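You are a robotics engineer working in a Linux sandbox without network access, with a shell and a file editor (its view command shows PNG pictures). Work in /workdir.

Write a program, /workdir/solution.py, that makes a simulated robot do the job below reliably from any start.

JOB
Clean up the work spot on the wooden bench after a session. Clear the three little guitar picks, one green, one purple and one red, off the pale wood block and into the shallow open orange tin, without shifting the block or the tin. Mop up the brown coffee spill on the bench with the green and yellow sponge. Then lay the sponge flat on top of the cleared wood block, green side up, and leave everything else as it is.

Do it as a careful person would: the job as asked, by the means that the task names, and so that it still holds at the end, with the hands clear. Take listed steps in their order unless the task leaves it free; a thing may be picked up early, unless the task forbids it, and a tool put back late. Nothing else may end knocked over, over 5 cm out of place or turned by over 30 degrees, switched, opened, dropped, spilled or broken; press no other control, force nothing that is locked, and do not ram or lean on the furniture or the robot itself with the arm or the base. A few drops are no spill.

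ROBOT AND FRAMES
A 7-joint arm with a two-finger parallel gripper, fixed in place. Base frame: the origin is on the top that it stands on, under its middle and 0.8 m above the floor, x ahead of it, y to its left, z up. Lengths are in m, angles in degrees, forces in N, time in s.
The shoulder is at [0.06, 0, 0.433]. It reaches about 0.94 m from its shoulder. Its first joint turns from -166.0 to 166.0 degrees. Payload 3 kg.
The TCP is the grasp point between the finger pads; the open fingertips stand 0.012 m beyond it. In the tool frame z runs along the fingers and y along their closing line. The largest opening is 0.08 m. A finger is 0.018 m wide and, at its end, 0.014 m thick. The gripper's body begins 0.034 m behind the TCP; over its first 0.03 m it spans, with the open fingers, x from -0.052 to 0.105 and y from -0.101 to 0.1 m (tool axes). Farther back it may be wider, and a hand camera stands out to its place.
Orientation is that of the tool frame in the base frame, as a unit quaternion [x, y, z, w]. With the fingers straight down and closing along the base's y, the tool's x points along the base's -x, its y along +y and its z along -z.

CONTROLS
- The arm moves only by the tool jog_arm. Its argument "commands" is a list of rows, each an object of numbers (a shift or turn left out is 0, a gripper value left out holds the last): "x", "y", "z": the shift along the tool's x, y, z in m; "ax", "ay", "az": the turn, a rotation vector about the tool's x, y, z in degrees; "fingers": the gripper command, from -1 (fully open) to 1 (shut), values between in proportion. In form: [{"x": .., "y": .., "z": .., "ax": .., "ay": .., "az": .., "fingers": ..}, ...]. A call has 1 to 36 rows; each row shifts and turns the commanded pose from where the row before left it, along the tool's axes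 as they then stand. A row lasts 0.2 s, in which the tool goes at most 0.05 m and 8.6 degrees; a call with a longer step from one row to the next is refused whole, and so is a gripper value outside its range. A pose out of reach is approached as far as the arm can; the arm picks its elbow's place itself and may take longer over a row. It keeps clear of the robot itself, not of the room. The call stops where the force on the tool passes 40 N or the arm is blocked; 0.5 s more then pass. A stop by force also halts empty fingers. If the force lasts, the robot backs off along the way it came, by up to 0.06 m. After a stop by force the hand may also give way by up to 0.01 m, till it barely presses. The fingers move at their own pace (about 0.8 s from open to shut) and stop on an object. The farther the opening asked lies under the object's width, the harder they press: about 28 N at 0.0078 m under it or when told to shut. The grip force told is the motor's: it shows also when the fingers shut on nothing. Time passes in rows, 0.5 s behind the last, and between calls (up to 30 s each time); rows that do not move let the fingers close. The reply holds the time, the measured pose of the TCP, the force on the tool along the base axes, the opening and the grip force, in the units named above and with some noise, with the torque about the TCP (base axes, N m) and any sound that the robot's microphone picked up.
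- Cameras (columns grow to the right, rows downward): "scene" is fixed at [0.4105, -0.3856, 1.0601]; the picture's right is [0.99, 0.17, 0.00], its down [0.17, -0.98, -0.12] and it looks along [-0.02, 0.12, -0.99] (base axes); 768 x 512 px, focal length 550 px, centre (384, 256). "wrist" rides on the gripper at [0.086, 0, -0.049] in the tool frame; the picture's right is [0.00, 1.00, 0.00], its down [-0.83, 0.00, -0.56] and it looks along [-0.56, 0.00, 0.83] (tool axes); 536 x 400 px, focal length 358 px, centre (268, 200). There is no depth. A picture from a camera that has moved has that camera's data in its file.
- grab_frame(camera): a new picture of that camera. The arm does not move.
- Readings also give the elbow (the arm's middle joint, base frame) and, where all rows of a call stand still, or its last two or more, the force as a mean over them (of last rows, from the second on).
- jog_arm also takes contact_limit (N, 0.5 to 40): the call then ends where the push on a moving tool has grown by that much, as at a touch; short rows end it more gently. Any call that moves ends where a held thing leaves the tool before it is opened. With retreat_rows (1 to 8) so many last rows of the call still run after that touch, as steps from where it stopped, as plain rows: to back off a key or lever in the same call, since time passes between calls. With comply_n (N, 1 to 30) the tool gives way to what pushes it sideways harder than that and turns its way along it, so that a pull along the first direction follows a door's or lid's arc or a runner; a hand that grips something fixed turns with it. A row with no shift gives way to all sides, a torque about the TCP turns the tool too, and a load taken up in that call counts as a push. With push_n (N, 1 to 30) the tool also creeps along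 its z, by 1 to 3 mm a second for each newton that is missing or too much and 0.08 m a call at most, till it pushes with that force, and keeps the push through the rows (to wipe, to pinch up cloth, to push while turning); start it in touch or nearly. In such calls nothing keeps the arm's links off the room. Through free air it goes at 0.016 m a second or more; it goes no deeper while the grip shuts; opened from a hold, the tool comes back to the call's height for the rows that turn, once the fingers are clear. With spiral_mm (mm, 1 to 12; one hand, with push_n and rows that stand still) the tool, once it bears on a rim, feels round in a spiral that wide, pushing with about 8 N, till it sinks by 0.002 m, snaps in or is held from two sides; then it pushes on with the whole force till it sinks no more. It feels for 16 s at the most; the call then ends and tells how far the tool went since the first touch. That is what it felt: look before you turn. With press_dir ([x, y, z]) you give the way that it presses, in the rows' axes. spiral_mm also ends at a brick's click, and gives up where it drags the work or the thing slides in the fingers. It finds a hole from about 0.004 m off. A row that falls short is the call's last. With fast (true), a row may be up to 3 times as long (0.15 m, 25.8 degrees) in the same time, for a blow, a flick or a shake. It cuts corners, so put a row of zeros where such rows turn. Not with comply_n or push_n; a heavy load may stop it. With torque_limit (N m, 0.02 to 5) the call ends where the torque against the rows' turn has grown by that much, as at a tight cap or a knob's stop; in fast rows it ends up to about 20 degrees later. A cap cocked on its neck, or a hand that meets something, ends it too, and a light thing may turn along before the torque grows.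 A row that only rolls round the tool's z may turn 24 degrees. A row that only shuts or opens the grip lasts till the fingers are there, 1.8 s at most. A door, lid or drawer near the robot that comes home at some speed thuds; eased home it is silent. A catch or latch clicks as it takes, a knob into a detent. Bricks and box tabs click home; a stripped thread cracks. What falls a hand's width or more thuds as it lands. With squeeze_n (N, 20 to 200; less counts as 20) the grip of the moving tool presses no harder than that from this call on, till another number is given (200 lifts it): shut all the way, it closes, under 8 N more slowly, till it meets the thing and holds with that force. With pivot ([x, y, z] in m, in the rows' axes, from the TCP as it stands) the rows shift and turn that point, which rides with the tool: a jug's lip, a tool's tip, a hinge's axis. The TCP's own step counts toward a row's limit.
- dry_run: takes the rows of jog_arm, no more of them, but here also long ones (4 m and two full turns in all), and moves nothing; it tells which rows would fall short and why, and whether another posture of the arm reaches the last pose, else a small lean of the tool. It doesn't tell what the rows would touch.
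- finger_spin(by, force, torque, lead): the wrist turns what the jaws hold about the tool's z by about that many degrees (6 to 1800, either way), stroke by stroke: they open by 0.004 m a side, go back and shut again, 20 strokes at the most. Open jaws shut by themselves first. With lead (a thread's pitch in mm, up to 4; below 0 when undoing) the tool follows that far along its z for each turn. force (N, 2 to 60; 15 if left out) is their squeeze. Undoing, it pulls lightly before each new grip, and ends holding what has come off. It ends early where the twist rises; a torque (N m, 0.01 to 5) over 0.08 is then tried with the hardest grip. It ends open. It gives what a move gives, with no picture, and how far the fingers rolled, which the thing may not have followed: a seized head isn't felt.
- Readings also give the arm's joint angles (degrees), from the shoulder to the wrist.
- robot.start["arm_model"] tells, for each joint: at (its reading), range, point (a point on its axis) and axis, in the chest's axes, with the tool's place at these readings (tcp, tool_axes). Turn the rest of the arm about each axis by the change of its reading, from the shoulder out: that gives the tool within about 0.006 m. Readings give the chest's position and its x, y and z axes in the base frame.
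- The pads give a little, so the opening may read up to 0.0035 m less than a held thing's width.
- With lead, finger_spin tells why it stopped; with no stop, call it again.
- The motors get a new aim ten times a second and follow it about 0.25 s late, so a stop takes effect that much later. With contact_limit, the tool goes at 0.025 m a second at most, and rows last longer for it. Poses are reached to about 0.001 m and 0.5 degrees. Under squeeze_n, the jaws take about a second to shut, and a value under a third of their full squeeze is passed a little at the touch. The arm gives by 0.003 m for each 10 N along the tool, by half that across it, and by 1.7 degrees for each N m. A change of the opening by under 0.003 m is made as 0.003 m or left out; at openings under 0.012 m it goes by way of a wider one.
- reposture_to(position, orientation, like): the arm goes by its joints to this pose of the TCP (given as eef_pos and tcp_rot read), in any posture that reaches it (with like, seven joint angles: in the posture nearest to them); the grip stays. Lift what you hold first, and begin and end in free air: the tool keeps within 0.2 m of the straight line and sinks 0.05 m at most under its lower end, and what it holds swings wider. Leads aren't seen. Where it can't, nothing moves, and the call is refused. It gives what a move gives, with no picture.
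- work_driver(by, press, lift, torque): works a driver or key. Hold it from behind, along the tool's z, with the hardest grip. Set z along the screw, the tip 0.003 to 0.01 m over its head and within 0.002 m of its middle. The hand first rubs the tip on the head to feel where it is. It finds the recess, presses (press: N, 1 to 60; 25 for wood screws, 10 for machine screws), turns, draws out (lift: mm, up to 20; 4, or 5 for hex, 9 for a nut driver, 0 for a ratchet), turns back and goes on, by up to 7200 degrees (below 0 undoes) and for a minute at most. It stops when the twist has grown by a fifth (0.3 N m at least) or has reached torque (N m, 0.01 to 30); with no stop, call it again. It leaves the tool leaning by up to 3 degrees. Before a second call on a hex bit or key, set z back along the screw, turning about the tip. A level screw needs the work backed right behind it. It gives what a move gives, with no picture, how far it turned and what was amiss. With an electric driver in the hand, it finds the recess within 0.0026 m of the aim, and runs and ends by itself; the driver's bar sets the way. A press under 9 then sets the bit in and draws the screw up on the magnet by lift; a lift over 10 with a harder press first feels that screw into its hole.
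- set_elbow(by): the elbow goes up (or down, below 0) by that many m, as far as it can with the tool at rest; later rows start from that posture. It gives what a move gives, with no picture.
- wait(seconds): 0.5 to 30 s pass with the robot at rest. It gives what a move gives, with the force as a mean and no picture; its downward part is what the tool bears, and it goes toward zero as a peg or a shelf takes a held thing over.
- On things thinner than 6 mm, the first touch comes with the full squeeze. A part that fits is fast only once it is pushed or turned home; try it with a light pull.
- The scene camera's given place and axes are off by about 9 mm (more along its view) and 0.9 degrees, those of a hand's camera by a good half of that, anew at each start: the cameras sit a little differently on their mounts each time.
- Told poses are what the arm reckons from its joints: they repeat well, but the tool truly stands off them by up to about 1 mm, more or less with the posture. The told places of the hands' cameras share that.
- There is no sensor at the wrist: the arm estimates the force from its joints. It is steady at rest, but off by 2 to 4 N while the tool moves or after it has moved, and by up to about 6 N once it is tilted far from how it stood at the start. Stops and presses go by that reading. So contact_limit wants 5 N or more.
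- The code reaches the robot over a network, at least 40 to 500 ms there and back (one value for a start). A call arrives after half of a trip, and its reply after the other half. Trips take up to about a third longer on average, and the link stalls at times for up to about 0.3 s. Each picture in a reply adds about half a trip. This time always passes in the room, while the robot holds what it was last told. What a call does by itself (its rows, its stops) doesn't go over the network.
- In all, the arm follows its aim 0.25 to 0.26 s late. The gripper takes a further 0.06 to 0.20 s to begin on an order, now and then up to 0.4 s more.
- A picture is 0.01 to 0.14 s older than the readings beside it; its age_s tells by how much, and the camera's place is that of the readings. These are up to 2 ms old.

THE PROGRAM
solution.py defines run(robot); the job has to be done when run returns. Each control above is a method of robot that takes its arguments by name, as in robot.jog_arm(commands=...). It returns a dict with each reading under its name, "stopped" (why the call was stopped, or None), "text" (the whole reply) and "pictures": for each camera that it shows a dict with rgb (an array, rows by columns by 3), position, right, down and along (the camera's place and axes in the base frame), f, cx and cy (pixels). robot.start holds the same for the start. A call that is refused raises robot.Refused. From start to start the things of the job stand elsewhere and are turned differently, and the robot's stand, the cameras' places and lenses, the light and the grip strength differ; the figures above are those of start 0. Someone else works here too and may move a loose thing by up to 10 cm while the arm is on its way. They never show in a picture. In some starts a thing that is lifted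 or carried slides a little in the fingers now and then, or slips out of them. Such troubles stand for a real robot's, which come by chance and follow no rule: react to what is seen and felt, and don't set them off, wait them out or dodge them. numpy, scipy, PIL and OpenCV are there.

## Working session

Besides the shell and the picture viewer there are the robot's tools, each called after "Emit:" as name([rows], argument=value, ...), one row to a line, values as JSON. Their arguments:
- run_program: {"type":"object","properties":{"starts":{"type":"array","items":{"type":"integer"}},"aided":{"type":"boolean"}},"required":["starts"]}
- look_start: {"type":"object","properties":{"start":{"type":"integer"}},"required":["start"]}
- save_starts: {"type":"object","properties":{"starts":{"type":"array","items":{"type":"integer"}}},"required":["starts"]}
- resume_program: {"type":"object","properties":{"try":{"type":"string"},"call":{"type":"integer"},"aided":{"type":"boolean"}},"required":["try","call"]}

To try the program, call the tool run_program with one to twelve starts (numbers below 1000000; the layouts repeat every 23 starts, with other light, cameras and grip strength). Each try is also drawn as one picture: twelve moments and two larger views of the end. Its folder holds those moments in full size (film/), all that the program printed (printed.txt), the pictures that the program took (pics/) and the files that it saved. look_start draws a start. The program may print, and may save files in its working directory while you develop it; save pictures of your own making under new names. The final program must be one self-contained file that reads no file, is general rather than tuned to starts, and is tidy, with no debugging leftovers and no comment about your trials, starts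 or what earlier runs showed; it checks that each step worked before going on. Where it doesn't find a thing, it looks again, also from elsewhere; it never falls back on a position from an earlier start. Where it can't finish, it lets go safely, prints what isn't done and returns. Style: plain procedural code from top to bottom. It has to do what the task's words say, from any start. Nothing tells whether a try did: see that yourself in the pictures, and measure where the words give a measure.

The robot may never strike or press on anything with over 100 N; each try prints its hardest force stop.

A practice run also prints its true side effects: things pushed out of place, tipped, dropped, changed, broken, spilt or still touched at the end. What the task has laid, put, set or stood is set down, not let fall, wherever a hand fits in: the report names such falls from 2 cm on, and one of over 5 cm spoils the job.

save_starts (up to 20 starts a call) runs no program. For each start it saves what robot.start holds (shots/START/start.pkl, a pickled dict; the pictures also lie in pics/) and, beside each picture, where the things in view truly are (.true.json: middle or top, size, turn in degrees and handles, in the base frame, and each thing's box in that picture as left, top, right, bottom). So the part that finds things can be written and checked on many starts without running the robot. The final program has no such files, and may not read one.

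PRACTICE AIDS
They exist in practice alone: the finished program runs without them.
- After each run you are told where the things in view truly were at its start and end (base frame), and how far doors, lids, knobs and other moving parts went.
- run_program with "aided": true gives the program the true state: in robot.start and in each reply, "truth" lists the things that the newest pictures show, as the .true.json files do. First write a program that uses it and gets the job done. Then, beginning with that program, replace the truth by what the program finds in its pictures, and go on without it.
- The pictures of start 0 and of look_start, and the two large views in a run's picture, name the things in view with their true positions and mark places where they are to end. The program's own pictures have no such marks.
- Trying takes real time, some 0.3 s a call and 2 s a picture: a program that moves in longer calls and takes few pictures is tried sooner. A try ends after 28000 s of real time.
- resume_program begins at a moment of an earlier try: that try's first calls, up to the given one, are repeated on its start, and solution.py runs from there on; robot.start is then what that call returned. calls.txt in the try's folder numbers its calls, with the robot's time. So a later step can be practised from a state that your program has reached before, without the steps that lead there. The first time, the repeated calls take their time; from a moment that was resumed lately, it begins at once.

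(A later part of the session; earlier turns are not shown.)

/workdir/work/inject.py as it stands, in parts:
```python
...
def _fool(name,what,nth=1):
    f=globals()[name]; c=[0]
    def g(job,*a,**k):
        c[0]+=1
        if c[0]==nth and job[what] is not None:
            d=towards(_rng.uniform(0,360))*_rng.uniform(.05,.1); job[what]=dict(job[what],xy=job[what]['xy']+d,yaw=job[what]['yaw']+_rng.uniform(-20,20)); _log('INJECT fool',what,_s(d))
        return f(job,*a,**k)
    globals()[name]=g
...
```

Emit:
run_program(starts=[1139,1137,1081,1047,1103,1017,1063,1124,1056,1133,1129,1131], aided=true)

```text
start 1139: the program ran to its end; ended at 900 s after 719 calls; force stops 0; side effects: none; picture: runs/033_start1139/film.png
truly, at the start (base frame, m): guitar pick middle [0.217, -0.374, 0.046], turned 43.0 degrees; orange pick tin middle [0.399, -0.45, 0.01], turned 128.0 degrees; guitar pick middle [0.177, -0.358, 0.046], turned 135.0 degrees; guitar pick middle [0.135, -0.334, 0.046], turned -52.0 degrees; sponge middle [0.244, -0.127, 0.016]; wood block middle [0.175, -0.359, 0.023], turned 135.0 degrees; metronome tempo weight middle [-0.111, -0.249, 0.14], slid to 0.04 (shut 0.0, open 0.075); backup drive copy key middle [-0.033, -0.436, 0.053], slid to -0.0 (shut 0.0, open 0.002); backup drive erase key middle [-0.083, -0.387, 0.053], slid to -0.0 (shut 0.0, open 0.002); metronome middle [-0.138, -0.276, 0.11], turned 135.0 degrees; backup drive middle [-0.099, -0.453, 0.025], turned 135.0 degrees; egg shaker middle [0.027, -0.239, 0.02], turned 165.0 degrees; metronome pendulum middle [-0.115, -0.253, 0.047], turned to -0.0 degrees (shut -32.0, open 32.0); metronome release switch middle [-0.093, -0.231, 0.036], turned to -7.0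 degrees (shut -7.0, open 7.0); metronome winding key middle [-0.203, -0.238, 0.04], turned to 0.0 degrees (shut 0.0, open 360.0); mug middle [0.042, -0.679, 0.048], turned 175.0 degrees
truly, at the end (base frame, m): guitar pick middle [0.407, -0.465, 0.005], turned 75.0 degrees; orange pick tin middle [0.399, -0.45, 0.01], turned 128.0 degrees; guitar pick middle [0.388, -0.443, 0.005], turned 61.0 degrees; guitar pick middle [0.417, -0.438, 0.005], turned -29.0 degrees; sponge middle [0.318, -0.25, 0.016]; wood block middle [0.176, -0.361, 0.023], turned 135.0 degrees; egg shaker middle [0.027, -0.239, 0.02], turned 165.0 degrees; rechargeable cell middle [0.321, -0.548, 0.006], turned 135.0 degrees; rechargeable cell middle [0.347, -0.574, 0.006], turned 135.0 degrees; rechargeable cell middle [0.372, -0.599, 0.006], turned 135.0 degrees; backup drive copy key middle [-0.033, -0.436, 0.053], slid to -0.0 (shut 0.0, open 0.002); rechargeable cell middle [0.398, -0.625, 0.006], turned 135.0 degrees; metronome release switch middle [-0.093, -0.231, 0.036], turned to -7.0 degrees (shut -7.0, open 7.0); backup drive erase key middle [-0.083, -0.387, 0.053], slid to -0.0 (shut 0.0, open 0.002)
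truly, parts that move: metronome tempo weight slides from 0 (shut) to 75 (open) mm: 40 at the start, 40 to 40 on the way, 40 at the end; backup drive copy key slides from 0 (shut) to 2 (open) mm: -0 at the start, -0 to -0 on the way, -0 at the end; backup drive erase key slides from 0 (shut) to 2 (open) mm: -0 at the start, -0 to -0 on the way, -0 at the end; metronome pendulum turns from -32 (shut) to 32 (open) degrees: -0 at the start, -0 to -0 on the way, -0 at the end; metronome release switch turns from -7 (shut) to 7 (open) degrees: -7 at the start, -7 to -7 on the way, -7 at the end; metronome winding key turns from 0 (shut) to 360 (open) degrees: 0 at the start, 0 to 0 on the way, 0 at the end; cell charger refresh key slides from 0 (shut) to 2 (open) mm: -0 at the start, -0 to -0 on the way, -0 at the end; cell tester test key slides from 0 (shut) to 2 (open) mm: -0 at the start, -0 to -0 on the way, -0 at the end
Stopped, as the sponge doesn't stay on the block.
Not done, or not seen to be: laying the sponge on the block.
t 899.8 cpu 93

start 1137: the program ran to its end; ended at 575 s after 394 calls; force stops 1, the hardest at 40 N; side effects: none; picture: runs/033_start1137/film.png
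truly, at the start (base frame, m): guitar pick middle [0.375, 0.12, 0.046], turned -135.0 degrees; orange pick tin middle [0.402, 0.304, 0.01], turned -50.0 degrees; guitar pick middle [0.34, 0.085, 0.046], turned -135.0 degrees; guitar pick middle [0.314, 0.08, 0.046], turned 167.0 degrees; sponge middle [0.222, 0.197, 0.016]; wood block middle [0.341, 0.084, 0.023], turned -135.0 degrees; backup drive middle [0.453, -0.099, 0.025], turned -135.0 degrees; mug middle [0.679, 0.043, 0.048], turned -95.0 degrees; rechargeable cell middle [0.53, 0.23, 0.006], turned -135.0 degrees; backup drive cord middle [0.552, -0.258, 0.034]; rechargeable cell middle [0.555, 0.255, 0.006], turned -135.0 degrees; rechargeable cell middle [0.581, 0.28, 0.006], turned -135.0 degrees; cell charger refresh key middle [0.747, 0.229, 0.033], slid to -0.0 (shut 0.0, open 0.002); egg shaker middle [0.221, -0.065, 0.02], turned -105.0 degrees; rechargeable cell middle [0.606, 0.306, 0.006], turned -135.0 degrees
truly, at the end (base frame, m): guitar pick middle [0.404, 0.313, 0.005], turned -119.0 degrees; orange pick tin middle [0.401, 0.304, 0.01], turned -51.0 degrees; guitar pick middle [0.381, 0.284, 0.005], turned 110.0 degrees; guitar pick middle [0.404, 0.293, 0.006], turned -163.0 degrees; sponge middle [0.343, 0.083, 0.061]; wood block middle [0.343, 0.084, 0.023], turned -135.0 degrees; backup drive erase key middle [0.387, -0.083, 0.053], slid to -0.0 (shut 0.0, open 0.002); backup drive middle [0.453, -0.099, 0.025], turned -135.0 degrees; rechargeable cell middle [0.53, 0.23, 0.006], turned -135.0 degrees; rechargeable cell middle [0.555, 0.255, 0.006], turned -135.0 degrees; mug middle [0.679, 0.043, 0.048], turned -95.0 degrees; rechargeable cell middle [0.581, 0.28, 0.006],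 turned -135.0 degrees; rechargeable cell middle [0.606, 0.306, 0.006], turned -135.0 degrees; backup drive cord middle [0.552, -0.258, 0.034]; cell charger refresh key middle [0.747, 0.229, 0.033], slid to -0.0 (shut 0.0, open 0.002); cell tester test key middle [0.677, 0.344, 0.031], slid to -0.0 (shut 0.0, open 0.002)
truly, parts that move: cell charger refresh key slides from 0 (shut) to 2 (open) mm: -0 at the start, -0 to -0 on the way, -0 at the end; cell tester test key slides from 0 (shut) to 2 (open) mm: -0 at the start, -0 to -0 on the way, -0 at the end; backup drive copy key slides from 0 (shut) to 2 (open) mm: -0 at the start, -0 to -0 on the way, -0 at the end; backup drive erase key slides from 0 (shut) to 2 (open) mm: -0 at the start, -0 to -0 on the way, -0 at the end; metronome pendulum turns from -32 (shut) to 32 (open) degrees: -0 at the start, -0 to -0 on the way, -0 at the end
Not done, or not seen to be: mopping up the spill.
t 575.4 cpu 58

start 1081: the program ran to its end; ended at 389 s after 243 calls; force stops 0; side effects: none; picture: runs/033_start1081/film.png
truly, at the start (base frame, m): guitar pick middle [0.433, -0.195, 0.046], turned -140.0 degrees; orange pick tin middle [0.309, -0.17, 0.01], turned 140.0 degrees; guitar pick middle [0.463, -0.244, 0.046], turned -45.0 degrees; guitar pick middle [0.499, -0.279, 0.046], turned -45.0 degrees; sponge middle [0.66, -0.528, 0.016]; wood block middle [0.465, -0.242, 0.023], turned -45.0 degrees; backup drive copy key middle [0.599, -0.129, 0.053], slid to -0.0 (shut 0.0, open 0.002); mug middle [0.523, 0.113, 0.048], turned -5.0 degrees; backup drive erase key middle [0.648, -0.179, 0.053], slid to -0.0 (shut 0.0, open 0.002); backup drive middle [0.665, -0.113, 0.025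], turned -45.0 degrees; rechargeable cell middle [0.319, -0.053, 0.006], turned -45.0 degrees; rechargeable cell middle [0.293, -0.028, 0.006], turned -45.0 degrees; rechargeable cell middle [0.268, -0.002, 0.006], turned -45.0 degrees; cell charger refresh key middle [0.337, 0.181, 0.033], slid to -0.0 (shut 0.0, open 0.002); rechargeable cell middle [0.242, 0.023, 0.006], turned -45.0 degrees; cell tester test key middle [0.204, 0.094, 0.031], slid to -0.0 (shut 0.0, open 0.002)
truly, at the end (base frame, m): guitar pick middle [0.32, -0.173, 0.006], turned -108.0 degrees; orange pick tin middle [0.309, -0.17, 0.01], turned 140.0 degrees; guitar pick middle [0.314, -0.168, 0.005], turned -16.0 degrees; guitar pick middle [0.293, -0.186, 0.005], turned -63.0 degrees; sponge middle [0.416, -0.278, 0.016]; wood block middle [0.468, -0.24, 0.023], turned -47.0 degrees; backup drive copy key middle [0.599, -0.129, 0.053], slid to -0.0 (shut 0.0, open 0.002); backup drive erase key middle [0.648, -0.179, 0.053], slid to -0.0 (shut 0.0, open 0.002); egg shaker middle [0.613, -0.362, 0.02], turned -15.0 degrees; backup drive middle [0.665, -0.113, 0.025], turned -45.0 degrees; metronome tempo weight middle [0.751, -0.352, 0.14], slid to 0.04 (shut 0.0, open 0.075); metronome release switch middle [0.733, -0.37, 0.036], turned to -7.0 degrees (shut -7.0, open 7.0); metronome pendulum middle [0.755, -0.348, 0.047], turned to -0.0 degrees (shut -32.0, open 32.0); metronome middle [0.778, -0.325, 0.11], turned -45.0 degrees; mug middle [0.523, 0.113, 0.048], turned -5.0 degrees
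truly, parts that move: backup drive copy key slides from 0 (shut) to 2 (open) mm: -0 at the start, -0 to -0 on the way, -0 at the end; backup drive erase key slides from 0 (shut) to 2 (open) mm: -0 at the start, -0 to -0 on the way, -0 at the end; cell charger refresh key slides from 0 (shut) to 2 (open) mm: -0 at the start, -0 to -0 on the way, -0 at the end; cell tester test key slides from 0 (shut) to 2 (open) mm: -0 at the start, -0 to -0 on the way, -0 at the end; metronome tempo weight slides from 0 (shut) to 75 (open) mm: 40 at the start, 40 to 40 on the way, 40 at the end; metronome release switch turns from -7 (shut) to 7 (open) degrees: -7 at the start, -7 to -7 on the way, -7 at the end; metronome pendulum turns from -32 (shut) to 32 (open) degrees: -0 at the start, -0 to -0 on the way, -0 at the end; metronome winding key turns from 0 (shut) to 360 (open) degrees: 0 at the start, 0 to 0 on the way, 0 at the end
Stopped, as the hand can't get at the sponge.
Not done, or not seen to be: laying the sponge on the block.
t 389.0 cpu 35

start 1047: the program ran to its end; ended at 329 s after 218 calls; force stops 0; side effects: none; picture: runs/033_start1047/film.png
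truly, at the start (base frame, m): guitar pick middle [0.217, -0.374, 0.046], turned 43.0 degrees; orange pick tin middle [0.399, -0.45, 0.01], turned 128.0 degrees; guitar pick middle [0.177, -0.358, 0.046], turned 135.0 degrees; guitar pick middle [0.135, -0.334, 0.046], turned -52.0 degrees; sponge middle [0.244, -0.127, 0.016]; wood block middle [0.175, -0.359, 0.023], turned 135.0 degrees; rechargeable cell middle [0.321, -0.548, 0.006], turned 135.0 degrees; rechargeable cell middle [0.347, -0.574, 0.006], turned 135.0 degrees
truly, at the end (base frame, m): guitar pick middle [0.389, -0.443, 0.007], turned 60.0 degrees; orange pick tin middle [0.399, -0.45, 0.01], turned 128.0 degrees; guitar pick middle [0.391, -0.447, 0.005], turned -165.0 degrees; guitar pick middle [0.413, -0.441, 0.005], turned -31.0 degrees; sponge middle [0.232, -0.335, 0.016]; wood block middle [0.173, -0.366, 0.023], turned 134.0 degrees; egg shaker middle [0.027, -0.239, 0.02], turned 165.0 degrees; rechargeable cell middle [0.321, -0.548, 0.006], turned 135.0 degrees; rechargeable cell middle [0.347, -0.574, 0.006], turned 135.0 degrees; rechargeable cell middle [0.372, -0.599, 0.006], turned 135.0 degrees; metronome tempo weight middle [-0.111, -0.249, 0.14], slid to 0.04 (shut 0.0, open 0.075); metronome release switch middle [-0.093, -0.231, 0.036], turned to -7.0 degrees (shut -7.0, open 7.0); rechargeable cell middle [0.398, -0.625, 0.006], turned 135.0 degrees; metronome pendulum middle [-0.115, -0.253, 0.047], turned to -0.0 degrees (shut -32.0, open 32.0); metronome middle [-0.138, -0.276, 0.11], turned 135.0 degrees; cell tester test key middle [0.435, -0.695, 0.032], slid to -0.0 (shut 0.0, open 0.002)
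truly, parts that move: metronome tempo weight slides from 0 (shut) to 75 (open) mm: 40 at the start, 40 to 40 on the way, 40 at the end; metronome release switch turns from -7 (shut) to 7 (open) degrees: -7 at the start, -7 to -7 on the way, -7 at the end; metronome pendulum turns from -32 (shut) to 32 (open) degrees: -0 at the start, -0 to -0 on the way, -0 at the end; cell tester test key slides from 0 (shut) to 2 (open) mm: -0 at the start, -0 to -0 on the way, -0 at the end; metronome winding key turns from 0 (shut) to 360 (open) degrees: 0 at the start, 0 to 0 on the way, 0 at the end; backup drive copy key slides from 0 (shut) to 2 (open) mm: -0 at the start, -0 to -0 on the way, -0 at the end; backup drive erase key slides from 0 (shut) to 2 (open) mm: -0 at the start, -0 to -0 on the way, -0 at the end
Stopped, as the hand can't get at the sponge.
Not done, or not seen to be: laying the sponge on the block.
t 329.3 cpu 32

start 1103: the program ran to its end; ended at 305 s after 232 calls; force stops 0; side effects: none; picture: runs/033_start1103/film.png
truly, at the start (base frame, m): guitar pick middle [0.58, 0.104, 0.046], turned -29.0 degrees; orange pick tin middle [0.622, -0.031, 0.01], turned 43.0 degrees; guitar pick middle [0.6, 0.089, 0.046], turned 0.0 degrees; guitar pick middle [0.643, 0.078, 0.046], turned 128.0 degrees; sponge middle [0.92, 0.054, 0.016]; wood block middle [0.6, 0.091, 0.023], turned 0.0 degrees; egg shaker middle [0.79, 0.111, 0.02], turned 30.0 degrees; backup drive copy key middle [0.615, 0.332, 0.053], slid to -0.0 (shut 0.0, open 0.002); backup drive erase key middle [0.685, 0.332, 0.053], slid to -0.0 (shut 0.0, open 0.002); metronome tempo weight middle [0.88, 0.216, 0.14], slid to 0.04 (shut 0.0, open 0.075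); backup drive middle [0.65, 0.39, 0.025], turned 0.0 degrees; metronome release switch middle [0.88, 0.19, 0.036], turned to -7.0 degrees (shut -7.0, open 7.0); metronome pendulum middle [0.88, 0.221, 0.047], turned to -0.0 degrees (shut -32.0, open 32.0); metronome middle [0.88, 0.254, 0.11], turned 0.0 degrees
truly, at the end (base frame, m): guitar pick middle [0.629, -0.022, 0.005], turned 56.0 degrees; orange pick tin middle [0.622, -0.031, 0.01], turned 43.0 degrees; guitar pick middle [0.607, -0.012, 0.006], turned 65.0 degrees; guitar pick middle [0.615, -0.038, 0.005], turned 29.0 degrees; sponge middle [0.603, 0.091, 0.061]; wood block middle [0.601, 0.091, 0.023], turned 0.0 degrees; egg shaker middle [0.79, 0.111, 0.02], turned 30.0 degrees; backup drive copy key middle [0.615, 0.332, 0.053], slid to -0.0 (shut 0.0, open 0.002); backup drive erase key middle [0.685, 0.332, 0.053], slid to -0.0 (shut 0.0, open 0.002); rechargeable cell middle [0.327, 0.122, 0.006], turned 0.0 degrees; metronome tempo weight middle [0.88, 0.216, 0.14], slid to 0.04 (shut 0.0, open 0.075); rechargeable cell middle [0.291, 0.122, 0.006], turned 0.0 degrees; backup drive middle [0.65, 0.39, 0.025], turned 0.0 degrees; metronome release switch middle [0.88, 0.19, 0.036], turned to -7.0 degrees (shut -7.0, open 7.0); metronome pendulum middle [0.88, 0.221, 0.047], turned to -0.0 degrees (shut -32.0, open 32.0); metronome middle [0.88, 0.254, 0.11], turned 0.0 degrees
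truly, parts that move: backup drive copy key slides from 0 (shut) to 2 (open) mm: -0 at the start, -0 to -0 on the way, -0 at the end; backup drive erase key slides from 0 (shut) to 2 (open) mm: -0 at the start, -0 to -0 on the way, -0 at the end; metronome tempo weight slides from 0 (shut) to 75 (open) mm: 40 at the start, 40 to 40 on the way, 40 at the end; metronome release switch turns from -7 (shut) to 7 (open) degrees: -7 at the start, -7 to -7 on the way, -7 at the end; metronome pendulum turns from -32 (shut) to 32 (open) degrees: -0 at the start, -0 to -0 on the way, -0 at the end; metronome winding key turns from 0 (shut) to 360 (open) degrees: 0 at the start, 0 to 0 on the way, 0 at the end; cell tester test key slides from 0 (shut) to 2 (open) mm: -0 at the start, -0 to -0 on the way, -0 at the end
All done.
t 305.1 cpu 32

start 1017: the program ran to its end; ended at 381 s after 268 calls; force stops 0; side effects: none; picture: runs/033_start1017/film.png
truly, at the start (base frame, m): guitar pick middle [0.298, 0.495, 0.046], turned -21.0 degrees; orange pick tin middle [0.21, 0.18, 0.01], turned -149.0 degrees; guitar pick middle [0.326, 0.507, 0.046], turned 45.0 degrees; guitar pick middle [0.361, 0.542, 0.046], turned 45.0 degrees; sponge middle [0.413, 0.39, 0.016]; wood block middle [0.325, 0.508, 0.023], turned 45.0 degrees; backup drive copy key middle [0.13, 0.599, 0.053], slid to -0.0 (shut 0.0, open 0.002); backup drive erase key middle [0.179, 0.648, 0.053], slid to -0.0 (shut 0.0, open 0.002)
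truly, at the end (base frame, m): guitar pick middle [0.209, 0.188, 0.006], turned -66.0 degrees; orange pick tin middle [0.21, 0.18, 0.01], turned -149.0 degrees; guitar pick middle [0.208, 0.167, 0.006], turned 68.0 degrees; guitar pick middle [0.23, 0.179, 0.005], turned 83.0 degrees; sponge middle [0.324, 0.509, 0.061]; wood block middle [0.325, 0.509, 0.023], turned 45.0 degrees; egg shaker middle [0.445, 0.657, 0.02], turned 75.0 degrees; backup drive copy key middle [0.13, 0.599, 0.053], slid to -0.0 (shut 0.0, open 0.002); metronome tempo weight middle [0.435, 0.794, 0.14], slid to 0.04 (shut 0.0, open 0.075); metronome release switch middle [0.452, 0.777, 0.036], turned to -7.0 degrees (shut -7.0, open 7.0); backup drive middle [0.113, 0.665, 0.025], turned 45.0 degrees; metronome pendulum middle [0.431, 0.798, 0.047], turned to -0.0 degrees (shut -32.0, open 32.0); rechargeable cell middle [0.135, 0.362, 0.006], turned 45.0 degrees; metronome middle [0.408, 0.821, 0.11], turned 45.0 degrees; rechargeable cell middle [0.11, 0.337, 0.006], turned 45.0 degrees; rechargeable cell middle [0.085, 0.311, 0.006], turned 45.0 degrees
truly, parts that move: backup drive copy key slides from 0 (shut) to 2 (open) mm: -0 at the start, -0 to -0 on the way, -0 at the end; backup drive erase key slides from 0 (shut) to 2 (open) mm: -0 at the start, -0 to -0 on the way, -0 at the end; metronome tempo weight slides from 0 (shut) to 75 (open) mm: 40 at the start, 40 to 40 on the way, 40 at the end; metronome release switch turns from -7 (shut) to 7 (open) degrees: -7 at the start, -7 to -7 on the way, -7 at the end; metronome pendulum turns from -32 (shut) to 32 (open) degrees: -0 at the start, -0 to -0 on the way, -0 at the end; metronome winding key turns from 0 (shut) to 360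 (open) degrees: 0 at the start, 0 to 0 on the way, 0 at the end; cell tester test key slides from 0 (shut) to 2 (open) mm: -0 at the start, -0 to -0 on the way, -0 at the end
All done.
t 380.9 cpu 31

start 1063: the program ran to its end; ended at 380 s after 274 calls; force stops 0; side effects: none; picture: runs/033_start1063/film.png
truly, at the start (base frame, m): guitar pick middle [0.297, 0.495, 0.046], turned -21.0 degrees; orange pick tin middle [0.21, 0.18, 0.01], turned -149.0 degrees; guitar pick middle [0.326, 0.507, 0.046], turned 45.0 degrees; guitar pick middle [0.361, 0.543, 0.046], turned 45.0 degrees; sponge middle [0.413, 0.39, 0.016]; wood block middle [0.325, 0.508, 0.023], turned 45.0 degrees; backup drive copy key middle [0.129, 0.599, 0.053], slid to -0.0 (shut 0.0, open 0.002); backup drive erase key middle [0.179, 0.648, 0.053], slid to -0.0 (shut 0.0, open 0.002); backup drive middle [0.113, 0.665, 0.025], turned 45.0 degrees; rechargeable cell middle [0.135, 0.362, 0.006], turned 45.0 degrees; rechargeable cell middle [0.11, 0.337, 0.006], turned 45.0 degrees; rechargeable cell middle [0.084, 0.311, 0.006], turned 45.0 degrees; rechargeable cell middle [0.059, 0.286, 0.006], turned 45.0 degrees; egg shaker middle [0.445, 0.657, 0.02], turned 75.0 degrees; backup drive cord middle [0.014, 0.824, 0.034]; cell tester test key middle [-0.012, 0.248, 0.031], slid to -0.0 (shut 0.0, open 0.002)
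truly, at the end (base frame, m): guitar pick middle [0.216, 0.189, 0.006], turned -52.0 degrees; orange pick tin middle [0.21, 0.18, 0.01], turned -149.0 degrees; guitar pick middle [0.208, 0.166, 0.006], turned 68.0 degrees; guitar pick middle [0.229, 0.179, 0.005], turned 83.0 degrees; sponge middle [0.325, 0.509, 0.061]; wood block middle [0.325, 0.509, 0.023], turned 45.0 degrees; backup drive copy key middle [0.129, 0.599, 0.053], slid to -0.0 (shut 0.0, open 0.002); backup drive middle [0.113, 0.665, 0.025], turned 45.0 degrees; rechargeable cell middle [0.135, 0.362, 0.006], turned 45.0 degrees; metronome middle [0.408, 0.821, 0.11], turned 45.0 degrees; rechargeable cell middle [0.11, 0.337, 0.006], turned 45.0 degrees; rechargeable cell middle [0.084, 0.311, 0.006], turned 45.0 degrees; rechargeable cell middle [0.059, 0.286, 0.006], turned 45.0 degrees
truly, parts that move: backup drive copy key slides from 0 (shut) to 2 (open) mm: -0 at the start, -0 to -0 on the way, -0 at the end; backup drive erase key slides from 0 (shut) to 2 (open) mm: -0 at the start, -0 to -0 on the way, -0 at the end; cell tester test key slides from 0 (shut) to 2 (open) mm: -0 at the start, -0 to -0 on the way, -0 at the end; metronome pendulum turns from -32 (shut) to 32 (open) degrees: -0 at the start, -0 to -0 on the way, -0 at the end; metronome release switch turns from -7 (shut) to 7 (open) degrees: -7 at the start, -7 to -7 on the way, -7 at the end
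All done.
t 379.7 cpu 32

start 1124: the program ran to its end; ended at 252 s after 201 calls; force stops 0; side effects: none; picture: runs/033_start1124/film.png
truly, at the start (base frame, m): guitar pick middle [0.395, 0.124, 0.046], turned -94.0 degrees; orange pick tin middle [0.262, 0.267, 0.01], turned -159.0 degrees; guitar pick middle [0.443, 0.128, 0.046], turned 0.0 degrees; guitar pick middle [0.504, 0.141, 0.046], turned 151.0 degrees; sponge middle [0.417, -0.052, 0.016]; wood block middle [0.443, 0.13, 0.023], turned 0.0 degrees; backup drive erase key middle [0.485, 0.332, 0.053], slid to -0.0 (shut 0.0, open 0.002); backup drive copy key middle [0.415, 0.332, 0.053], slid to -0.0 (shut 0.0, open 0.002); metronome tempo weight middle [0.723, 0.255, 0.14], slid to 0.04 (shut 0.0, open 0.075); backup drive middle [0.45, 0.39, 0.025], turned 0.0 degrees; egg shaker middle [0.633, 0.15, 0.02], turned 30.0 degrees; metronome middle [0.723, 0.293, 0.11], turned 0.0 degrees; metronome pendulum middle [0.723, 0.26, 0.047], turned to -0.0 degrees (shut -32.0, open 32.0); metronome release switch middle [0.723, 0.229, 0.036], turned to -7.0 degrees (shut -7.0, open 7.0); metronome winding key middle [0.796, 0.312, 0.04], turned to 0.0 degrees (shut 0.0, open 360.0); backup drive cord middle [0.492, 0.573, 0.034]
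truly, at the end (base frame, m): guitar pick middle [0.27, 0.275, 0.005], turned -47.0 degrees; orange pick tin middle [0.262, 0.267, 0.01], turned -159.0 degrees; guitar pick middle [0.255, 0.254, 0.005], turned 88.0 degrees; guitar pick middle [0.273, 0.246, 0.006], turned 177.0 degrees; sponge middle [0.442, 0.13, 0.061]; wood block middle [0.443, 0.131, 0.023], turned 0.0 degrees; egg shaker middle [0.633, 0.15, 0.02], turned 30.0 degrees; rechargeable cell middle [0.206, 0.161, 0.006], turned 0.0 degrees; rechargeable cell middle [0.17, 0.161, 0.006], turned 0.0 degrees; backup drive middle [0.45, 0.39, 0.025], turned 0.0 degrees; metronome tempo weight middle [0.723, 0.255, 0.14], slid to 0.04 (shut 0.0, open 0.075); metronome release switch middle [0.723, 0.229, 0.036], turned to -7.0 degrees (shut -7.0, open 7.0); metronome pendulum middle [0.723, 0.26, 0.047], turned to -0.0 degrees (shut -32.0, open 32.0); metronome middle [0.723, 0.293, 0.11], turned 0.0 degrees; mug middle [0.19, 0.45, 0.048], turned 40.0 degrees
truly, parts that move: backup drive erase key slides from 0 (shut) to 2 (open) mm: -0 at the start, -0 to -0 on the way, -0 at the end; backup drive copy key slides from 0 (shut) to 2 (open) mm: -0 at the start, -0 to -0 on the way, -0 at the end; metronome tempo weight slides from 0 (shut) to 75 (open) mm: 40 at the start, 40 to 40 on the way, 40 at the end; metronome pendulum turns from -32 (shut) to 32 (open) degrees: -0 at the start, -0 to -0 on the way, -0 at the end; metronome release switch turns from -7 (shut) to 7 (open) degrees: -7 at the start, -7 to -7 on the way, -7 at the end; metronome winding key turns from 0 (shut) to 360 (open) degrees: 0 at the start, 0 to 0 on the way, 0 at the end; cell charger refresh key slides from 0 (shut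) to 2 (open) mm: -0 at the start, -0 to -0 on the way, -0 at the end
All done.
t 252.1 cpu 25

start 1056: the program ran to its end; ended at 264 s after 200 calls; force stops 1, the hardest at 40 N; side effects: none; picture: runs/033_start1056/film.png
truly, at the start (base frame, m): guitar pick middle [0.41, 0.115, 0.046], turned 86.0 degrees; orange pick tin middle [0.415, 0.234, 0.01], turned -59.0 degrees; guitar pick middle [0.458, 0.128, 0.046], turned 0.0 degrees; guitar pick middle [0.491, 0.126, 0.046], turned 130.0 degrees; sponge middle [0.705, -0.085, 0.016]; wood block middle [0.458, 0.13, 0.023], turned 0.0 degrees; backup drive copy key middle [0.415, 0.332, 0.053], slid to -0.0 (shut 0.0, open 0.002); backup drive erase key middle [0.485, 0.332, 0.053], slid to -0.0 (shut 0.0, open 0.002); backup drive middle [0.45, 0.39, 0.025], turned 0.0 degrees; mug middle [0.19, 0.45, 0.048], turned 40.0 degrees; backup drive plug middle [0.52, 0.629, 0.15], turned 0.0 degrees; steel bookend middle [0.453, 0.54, 0.541], turned 0.0 degrees; backup drive cord middle [0.492, 0.573, 0.034]; rechargeable cell middle [0.221, 0.16, 0.006], turned 0.0 degrees; rechargeable cell middle [0.185, 0.16, 0.006], turned 0.0 degrees; metronome tempo weight middle [0.738, 0.255, 0.14], slid to 0.04 (shut 0.0, open 0.075)
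truly, at the end (base frame, m): guitar pick middle [0.416, 0.223, 0.005], turned 54.0 degrees; orange pick tin middle [0.415, 0.234, 0.01], turned -59.0 degrees; guitar pick middle [0.395, 0.22, 0.006], turned -34.0 degrees; guitar pick middle [0.421, 0.239, 0.006], turned 24.0 degrees; sponge middle [0.458, 0.13, 0.061]; wood block middle [0.458, 0.131, 0.023], turned 0.0 degrees; backup drive copy key middle [0.415, 0.332, 0.053], slid to -0.0 (shut 0.0, open 0.002); backup drive erase key middle [0.485, 0.332, 0.053], slid to -0.0 (shut 0.0, open 0.002); egg shaker middle [0.648, 0.15, 0.02], turned 30.0 degrees; rechargeable cell middle [0.221, 0.16, 0.006], turned 0.0 degrees; backup drive middle [0.45, 0.39, 0.025], turned 0.0 degrees; rechargeable cell middle [0.185, 0.16, 0.006], turned 0.0 degrees; metronome tempo weight middle [0.738, 0.255, 0.14], slid to 0.04 (shut 0.0, open 0.075); metronome release switch middle [0.738, 0.229, 0.036], turned to -7.0 degrees (shut -7.0, open 7.0); metronome pendulum middle [0.738, 0.26, 0.047], turned to -0.0 degrees (shut -32.0, open 32.0); metronome middle [0.738, 0.293, 0.11], turned 0.0 degrees
truly, parts that move: backup drive copy key slides from 0 (shut) to 2 (open) mm: -0 at the start, -0 to -0 on the way, -0 at the end; backup drive erase key slides from 0 (shut) to 2 (open) mm: -0 at the start, -0 to -0 on the way, -0 at the end; metronome tempo weight slides from 0 (shut) to 75 (open) mm: 40 at the start, 40 to 40 on the way, 40 at the end; metronome release switch turns from -7 (shut) to 7 (open) degrees: -7 at the start, -7 to -7 on the way, -7 at the end; metronome pendulum turns from -32 (shut) to 32 (open) degrees: -0 at the start, -0 to -0 on the way, -0 at the end; metronome winding key turns from 0 (shut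) to 360 (open) degrees: 0 at the start, 0 to 0 on the way, 0 at the end
All done.
t 264.4 cpu 27

start 1133: the program ran to its end; ended at 311 s after 221 calls; force stops 0; side effects: none; picture: runs/033_start1133/film.png
truly, at the start (base frame, m): guitar pick middle [0.466, 0.12, 0.046], turned 58.0 degrees; orange pick tin middle [0.366, 0.17, 0.01], turned 0.0 degrees; guitar pick middle [0.526, 0.128, 0.046], turned 0.0 degrees; guitar pick middle [0.59, 0.131, 0.046], turned -164.0 degrees; sponge middle [0.505, -0.103, 0.016]; wood block middle [0.526, 0.13, 0.023], turned 0.0 degrees; rechargeable cell middle [0.289, 0.161, 0.006], turned 0.0 degrees; egg shaker middle [0.716, 0.15, 0.02], turned 30.0 degrees; rechargeable cell middle [0.253, 0.161, 0.006], turned 0.0 degrees; rechargeable cell middle [0.217, 0.161, 0.006], turned 0.0 degrees; backup drive erase key middle [0.485, 0.332, 0.053], slid to -0.0 (shut 0.0, open 0.002); backup drive copy key middle [0.415, 0.332, 0.053], slid to -0.0 (shut 0.0, open 0.002)
truly, at the end (base frame, m): guitar pick middle [0.355, 0.161, 0.006], turned 67.0 degrees; orange pick tin middle [0.366, 0.17, 0.01], turned 0.0 degrees; guitar pick middle [0.367, 0.174, 0.005], turned 22.0 degrees; guitar pick middle [0.376, 0.166, 0.006], turned -112.0 degrees; sponge middle [0.528, 0.13, 0.061]; wood block middle [0.526, 0.131, 0.023], turned 0.0 degrees; backup drive erase key middle [0.485, 0.332, 0.053], slid to -0.0 (shut 0.0, open 0.002); backup drive copy key middle [0.415, 0.332, 0.053], slid to -0.0 (shut 0.0, open 0.002); egg shaker middle [0.716, 0.15, 0.02], turned 30.0 degrees; backup drive middle [0.45, 0.39, 0.025], turned 0.0 degrees; metronome release switch middle [0.806, 0.229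, 0.036], turned to -7.0 degrees (shut -7.0, open 7.0); metronome pendulum middle [0.806, 0.26, 0.047], turned to -0.0 degrees (shut -32.0, open 32.0); metronome middle [0.806, 0.293, 0.11], turned 0.0 degrees; rechargeable cell middle [0.181, 0.161, 0.006], turned 0.0 degrees
truly, parts that move: backup drive erase key slides from 0 (shut) to 2 (open) mm: -0 at the start, -0 to -0 on the way, -0 at the end; backup drive copy key slides from 0 (shut) to 2 (open) mm: -0 at the start, -0 to -0 on the way, -0 at the end; metronome pendulum turns from -32 (shut) to 32 (open) degrees: -0 at the start, -0 to -0 on the way, -0 at the end; cell charger refresh key slides from 0 (shut) to 2 (open) mm: -0 at the start, -0 to -0 on the way, -0 at the end; cell tester test key slides from 0 (shut) to 2 (open) mm: -0 at the start, -0 to -0 on the way, -0 at the end; metronome release switch turns from -7 (shut) to 7 (open) degrees: -7 at the start, -7 to -7 on the way, -7 at the end
All done.
t 310.9 cpu 26

start 1129: the program ran to its end; ended at 283 s after 219 calls; force stops 0; side effects: none; picture: runs/033_start1129/film.png
truly, at the start (base frame, m): guitar pick middle [0.667, 0.103, 0.046], turned -175.0 degrees; orange pick tin middle [0.508, 0.278, 0.01], turned -140.0 degrees; guitar pick middle [0.7, 0.099, 0.046], turned 0.0 degrees; guitar pick middle [0.738, 0.119, 0.046], turned 180.0 degrees; sponge middle [0.881, -0.01, 0.016]; wood block middle [0.7, 0.101, 0.023], turned 0.0 degrees; cell charger refresh key middle [0.31, 0.366, 0.033], slid to -0.0 (shut 0.0, open 0.002); cell charger middle [0.27, 0.41, 0.015], turned 0.0 degrees; mug middle [0.49, 0.45, 0.048], turned 40.0 degrees; cell charger plug middle [0.34, 0.629, 0.15], turned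 0.0 degrees; cell tester test key middle [0.278, 0.155, 0.031], slid to -0.0 (shut 0.0, open 0.002); cell tester middle [0.26, 0.171, 0.014], turned 0.0 degrees; rechargeable cell middle [0.355, 0.131, 0.006], turned 0.0 degrees; rechargeable cell middle [0.391, 0.131, 0.006], turned 0.0 degrees; cell charger cord middle [0.312, 0.57, 0.033]; rechargeable cell middle [0.427, 0.131, 0.006], turned 0.0 degrees
truly, at the end (base frame, m): guitar pick middle [0.487, 0.304, 0.005], turned -65.0 degrees; orange pick tin middle [0.508, 0.278, 0.01], turned -140.0 degrees; guitar pick middle [0.502, 0.269, 0.006], turned 108.0 degrees; guitar pick middle [0.509, 0.278, 0.005], turned -163.0 degrees; sponge middle [0.7, 0.1, 0.061]; wood block middle [0.7, 0.1, 0.023], turned 0.0 degrees; backup drive copy key middle [0.715, 0.332, 0.053], slid to -0.0 (shut 0.0, open 0.002); egg shaker middle [0.89, 0.121, 0.02], turned 30.0 degrees; rechargeable cell middle [0.463, 0.131, 0.006], turned 0.0 degrees; rechargeable cell middle [0.427, 0.131, 0.006], turned 0.0 degrees; metronome tempo weight middle [0.98, 0.226, 0.14], slid to 0.04 (shut 0.0, open 0.075); rechargeable cell middle [0.391, 0.131, 0.006], turned 0.0 degrees; backup drive middle [0.75, 0.39, 0.025], turned 0.0 degrees; metronome release switch middle [0.98, 0.2, 0.036], turned to -7.0 degrees (shut -7.0, open 7.0); metronome pendulum middle [0.98, 0.231, 0.047], turned to -0.0 degrees (shut -32.0, open 32.0); rechargeable cell middle [0.355, 0.131, 0.006], turned 0.0 degrees
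truly, parts that move: cell charger refresh key slides from 0 (shut) to 2 (open) mm: -0 at the start, -0 to -0 on the way, -0 at the end; cell tester test key slides from 0 (shut) to 2 (open) mm: -0 at the start, -0 to -0 on the way, -0 at the end; backup drive copy key slides from 0 (shut) to 2 (open) mm: -0 at the start, -0 to -0 on the way, -0 at the end; backup drive erase key slides from 0 (shut) to 2 (open) mm: -0 at the start, -0 to -0 on the way, -0 at the end; metronome tempo weight slides from 0 (shut) to 75 (open) mm: 40 at the start, 40 to 40 on the way, 40 at the end; metronome release switch turns from -7 (shut) to 7 (open) degrees: -7 at the start, -7 to -7 on the way, -7 at the end; metronome pendulum turns from -32 (shut) to 32 (open) degrees: -0 at the start, -0 to -0 on the way, -0 at the end; metronome winding key turns from 0 (shut) to 360 (open) degrees: 0 at the start, 0 to 0 on the way, 0 at the end
All done.
t 282.8 cpu 30

start 1131: the program ran to its end; ended at 428 s after 282 calls; force stops 0; side effects: none; picture: runs/033_start1131/film.png
truly, at the start (base frame, m): guitar pick middle [0.463, 0.138, 0.046], turned 117.0 degrees; orange pick tin middle [0.21, 0.308, 0.01], turned 153.0 degrees; guitar pick middle [0.49, 0.128, 0.046], turned 0.0 degrees; guitar pick middle [0.427, 0.142, 0.046], turned -59.0 degrees; sponge middle [0.654, -0.057, 0.016]; wood block middle [0.49, 0.13, 0.023], turned 0.0 degrees; backup drive erase key middle [0.485, 0.332, 0.053], slid to -0.0 (shut 0.0, open 0.002); backup drive copy key middle [0.415, 0.332, 0.053], slid to -0.0 (shut 0.0, open 0.002); egg shaker middle [0.68, 0.15, 0.02], turned 30.0 degrees; metronome tempo weight middle [0.77, 0.255, 0.14], slid to 0.04 (shut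 0.0, open 0.075); rechargeable cell middle [0.253, 0.161, 0.006], turned 0.0 degrees; rechargeable cell middle [0.217, 0.161, 0.006], turned 0.0 degrees; backup drive middle [0.45, 0.39, 0.025], turned 0.0 degrees; metronome release switch middle [0.77, 0.229, 0.036], turned to -7.0 degrees (shut -7.0, open 7.0); rechargeable cell middle [0.181, 0.161, 0.006], turned 0.0 degrees; metronome pendulum middle [0.77, 0.26, 0.047], turned to -0.0 degrees (shut -32.0, open 32.0)
truly, at the end (base frame, m): guitar pick middle [0.199, 0.292, 0.005], turned 175.0 degrees; orange pick tin middle [0.21, 0.308, 0.01], turned 153.0 degrees; guitar pick middle [0.201, 0.317, 0.005], turned 41.0 degrees; guitar pick middle [0.224, 0.313, 0.005], turned -140.0 degrees; sponge middle [0.489, 0.131, 0.061]; wood block middle [0.49, 0.13, 0.023], turned 0.0 degrees; backup drive erase key middle [0.485, 0.332, 0.053], slid to -0.0 (shut 0.0, open 0.002); egg shaker middle [0.68, 0.15, 0.02], turned 30.0 degrees; rechargeable cell middle [0.253, 0.161, 0.006], turned 0.0 degrees; backup drive middle [0.45, 0.39, 0.025], turned 0.0 degrees; rechargeable cell middle [0.217, 0.161, 0.006], turned 0.0 degrees; metronome tempo weight middle [0.77, 0.255, 0.14], slid to 0.04 (shut 0.0, open 0.075); rechargeable cell middle [0.181, 0.161, 0.006], turned 0.0 degrees; metronome release switch middle [0.77, 0.229, 0.036], turned to -7.0 degrees (shut -7.0, open 7.0); metronome pendulum middle [0.77, 0.26, 0.047], turned to -0.0 degrees (shut -32.0, open 32.0); rechargeable cell middle [0.145, 0.161, 0.006], turned 0.0 degrees
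truly, parts that move: backup drive erase key slides from 0 (shut) to 2 (open) mm: -0 at the start, -0 to -0 on the way, -0 at the end; backup drive copy key slides from 0 (shut) to 2 (open) mm: -0 at the start, -0 to -0 on the way, -0 at the end; metronome tempo weight slides from 0 (shut) to 75 (open) mm: 40 at the start, 40 to 40 on the way, 40 at the end; metronome release switch turns from -7 (shut) to 7 (open) degrees: -7 at the start, -7 to -7 on the way, -7 at the end; metronome pendulum turns from -32 (shut) to 32 (open) degrees: -0 at the start, -0 to -0 on the way, -0 at the end; cell charger refresh key slides from 0 (shut) to 2 (open) mm: -0 at the start, -0 to -0 on the way, -0 at the end; cell tester test key slides from 0 (shut) to 2 (open) mm: -0 at the start, -0 to -0 on the way, -0 at the end; metronome winding key turns from 0 (shut) to 360 (open) degrees: 0 at the start, 0 to 0 on the way, 0 at the end
All done.
t 427.7 cpu 31
```

```bash
cd /workdir/work
python3 summ.py 033 | cut -c1-420; for s in 1139 1081 1047; do echo == $s; awk '/INJECT fool block/{f=1} f' ../runs/033_start$s/log.txt | grep -v "^#[0-9]* \(jog\|repo\)" | sed -e 's/ PIC \(wrist\|scene\).*/ PIC \1/' | cut -c1-150 | head -16; done
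```

```text
033_start1017 (10.3) h P h P !fool-tin@82 h P !fool-sponge@154 G G W !fool-block@184 B (4.4) (4.9) (4.6) D B (8.1) (10.6) G D | in tin:3 bl1 tin0 sp1 z0.061 wz0.021
033_start1047 (10.9) h P h P !fool-tin@72 h P notin@130 !fool-sponge@132 G G W !fool-block@161 B (5.7) D MOVED-wo5mm@183 B (8.6) (7.3) (8.3) SHIFT | in tin:3 bl7 tin0 sp67 z0.016 wz0.020
033_start1056 (10.2) h P h P !fool-tin@69 h P notin@129 !fool-sponge@133 G G W !fool-block@168 B (6.1) (10.5) D | in tin:3 bl1 tin0 sp1 z0.061 wz0.018
033_start1063 (10.0) h P notin@63 h P !fool-tin@84 h P notin@153 !fool-sponge@156 G G shift@168 W !fool-block@186 B (4.6) (4.6) (4.6) D B (9.9) (10.3) G D | in tin:3 bl1 tin0 sp0 z0.061 wz0.021
033_start1081 (10.4) h P h P !fool-tin@73 notin@77 h P notin@133 SHIFT !fool-sponge@142 G SHIFT G G W !fool-block@188 B (7.5) (7.3) D B (8.3) (8.6) SHIFT | in tin:3 bl4 tin0 sp64 z0.016 wz0.020
033_start1103 (9.2) h P slip@41 h P h P !fool-tin@87 h P notin@146 SHIFT !fool-sponge@151 G SHIFT G G W !fool-block@201 B (10.8) (9.9) D | in tin:3 bl1 tin0 sp2 z0.061 wz0.021
033_start1124 (10.3) h P h P !fool-tin@74 h P notin@133 !fool-sponge@135 G G W !fool-block@169 B (8.2) (10.2) D | in tin:3 bl1 tin0 sp1 z0.061 wz0.020
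033_start1129 (8.9) h P h P !fool-tin@73 h P notin@135 SHIFT !fool-sponge@140 G SHIFT G shift@154 shift@155 G shift@168 W !fool-block@186 B (5.8) (10.4) D | in tin:3 bl1 tin0 sp0 z0.061 wz0.019
033_start1131 (10.6) h P h P !fool-tin@83 h P notin@154 !fool-sponge@157 G G W !fool-block@194 B (4.4) (5.4) (6.6) D B (9.2) (10.6) G D | in tin:3 bl0 tin0 sp1 z0.061 wz0.018
033_start1133 (9.8) h P h P !fool-tin@74 h P notin@146 !fool-sponge@149 G G W !fool-block@190 B (6.3) (10.3) D | in tin:3 bl1 tin0 sp2 z0.061 wz0.018
033_start1137 (9.1) h P h P h P !fool-tin@99 notin@114 h P SHIFT !fool-sponge@167 G SHIFT G G W st132 D G W st264 st16 D G W st288 D G W st132 st16 D !fool-block@305 B (7.4) (7.1) (6.5) G B (9.8) (10.6) D | in tin:3 bl2 tin1 sp1 z0.061 wz0.020
033_start1139 (9.8) h P h P !fool-tin@74 h P notin@132 !fool-sponge@137 G G W !fool-block@169 B (6.2) (5.7) (9.6) D B (9.0) (7.0) (7.6) G B (6.2) (5.6) (6.3) D B (9.3) (7.1) (7.6) G B (6.1) (5.5) (6.1) D B (9.2) (7.3) (7.9) G shift@425 B (6.0) (5.5) (9.7) D B (9.0) (7.2) (6.4) G B (5.9) (5.6) (8.1) D B (8.8) (7.2) (7.8) G B (6.2) (6.0) (8.9) D B (9.2) (7.1) (7.7) G B (5.9) (5.6) (8.0) D | in tin:3 bl2 tin0 sp64 z0.21
== 1139
INJECT fool block [0.0727,0.0195]
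>> lay_sponge
>> find_block
#174 PIC wrist
#181 PIC wrist
  = fit_block  -> {xy:[0.1776,-0.2916],yaw:-36.04,z:0,score:6.192} (1.6s)
#183 PIC wrist
#191 PIC wrist
  = fit_block  -> {xy:[0.119,-0.2555],yaw:-45.04,z:0,score:5.706} (1.9s)
#193 PIC wrist
#200 PIC wrist
  = fit_block  -> {xy:[0.1705,-0.3539],yaw:-45.04,z:0,score:9.571} (1.3s)
  = find_block  -> False (5.8s)
>> set_sponge_down
  = set_sponge_down  -> True (0.1s)
#216 PIC wrist
== 1081
INJECT fool block [-0.0475,-0.0485]
>> lay_sponge
>> find_block
#192 PIC wrist
#199 PIC wrist
  = fit_block  -> {xy:[0.4112,-0.2728],yaw:-45.31,z:0,score:7.478} (1.2s)
#201 PIC wrist
#208 PIC wrist
  = fit_block  -> {xy:[0.4133,-0.2736],yaw:-45.31,z:0,score:7.35} (1.1s)
  = find_block  -> True (2.9s)
>> set_sponge_down
  = set_sponge_down  -> True (0.1s)
#218 PIC wrist
  = see_sponge  -> {xy:[0.4158,-0.2775],yaw:133.6,z:0,cut:False,misfit:0.7234} (0.0s)
>> find_block
#223 PIC wrist
== 1047
INJECT fool block [0.064,0.027]
>> lay_sponge
>> find_block
#165 PIC wrist
#172 PIC wrist
  = fit_block  -> {xy:[0.2284,-0.3321],yaw:-45.98,z:0,score:5.742} (1.6s)
  = find_block  -> True (2.0s)
>> set_sponge_down
  = set_sponge_down  -> True (0.1s)
#183 PIC wrist
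  = see_sponge  -> {xy:[0.2305,-0.3341],yaw:133.3,z:0,cut:False,misfit:0.7335} (0.0s)
>> find_block
#188 PIC wrist
#195 PIC wrist
  = fit_block  -> {xy:[0.1741,-0.3651],yaw:-45.98,z:0,score:8.598} (1.3s)
#197 PIC wrist
```

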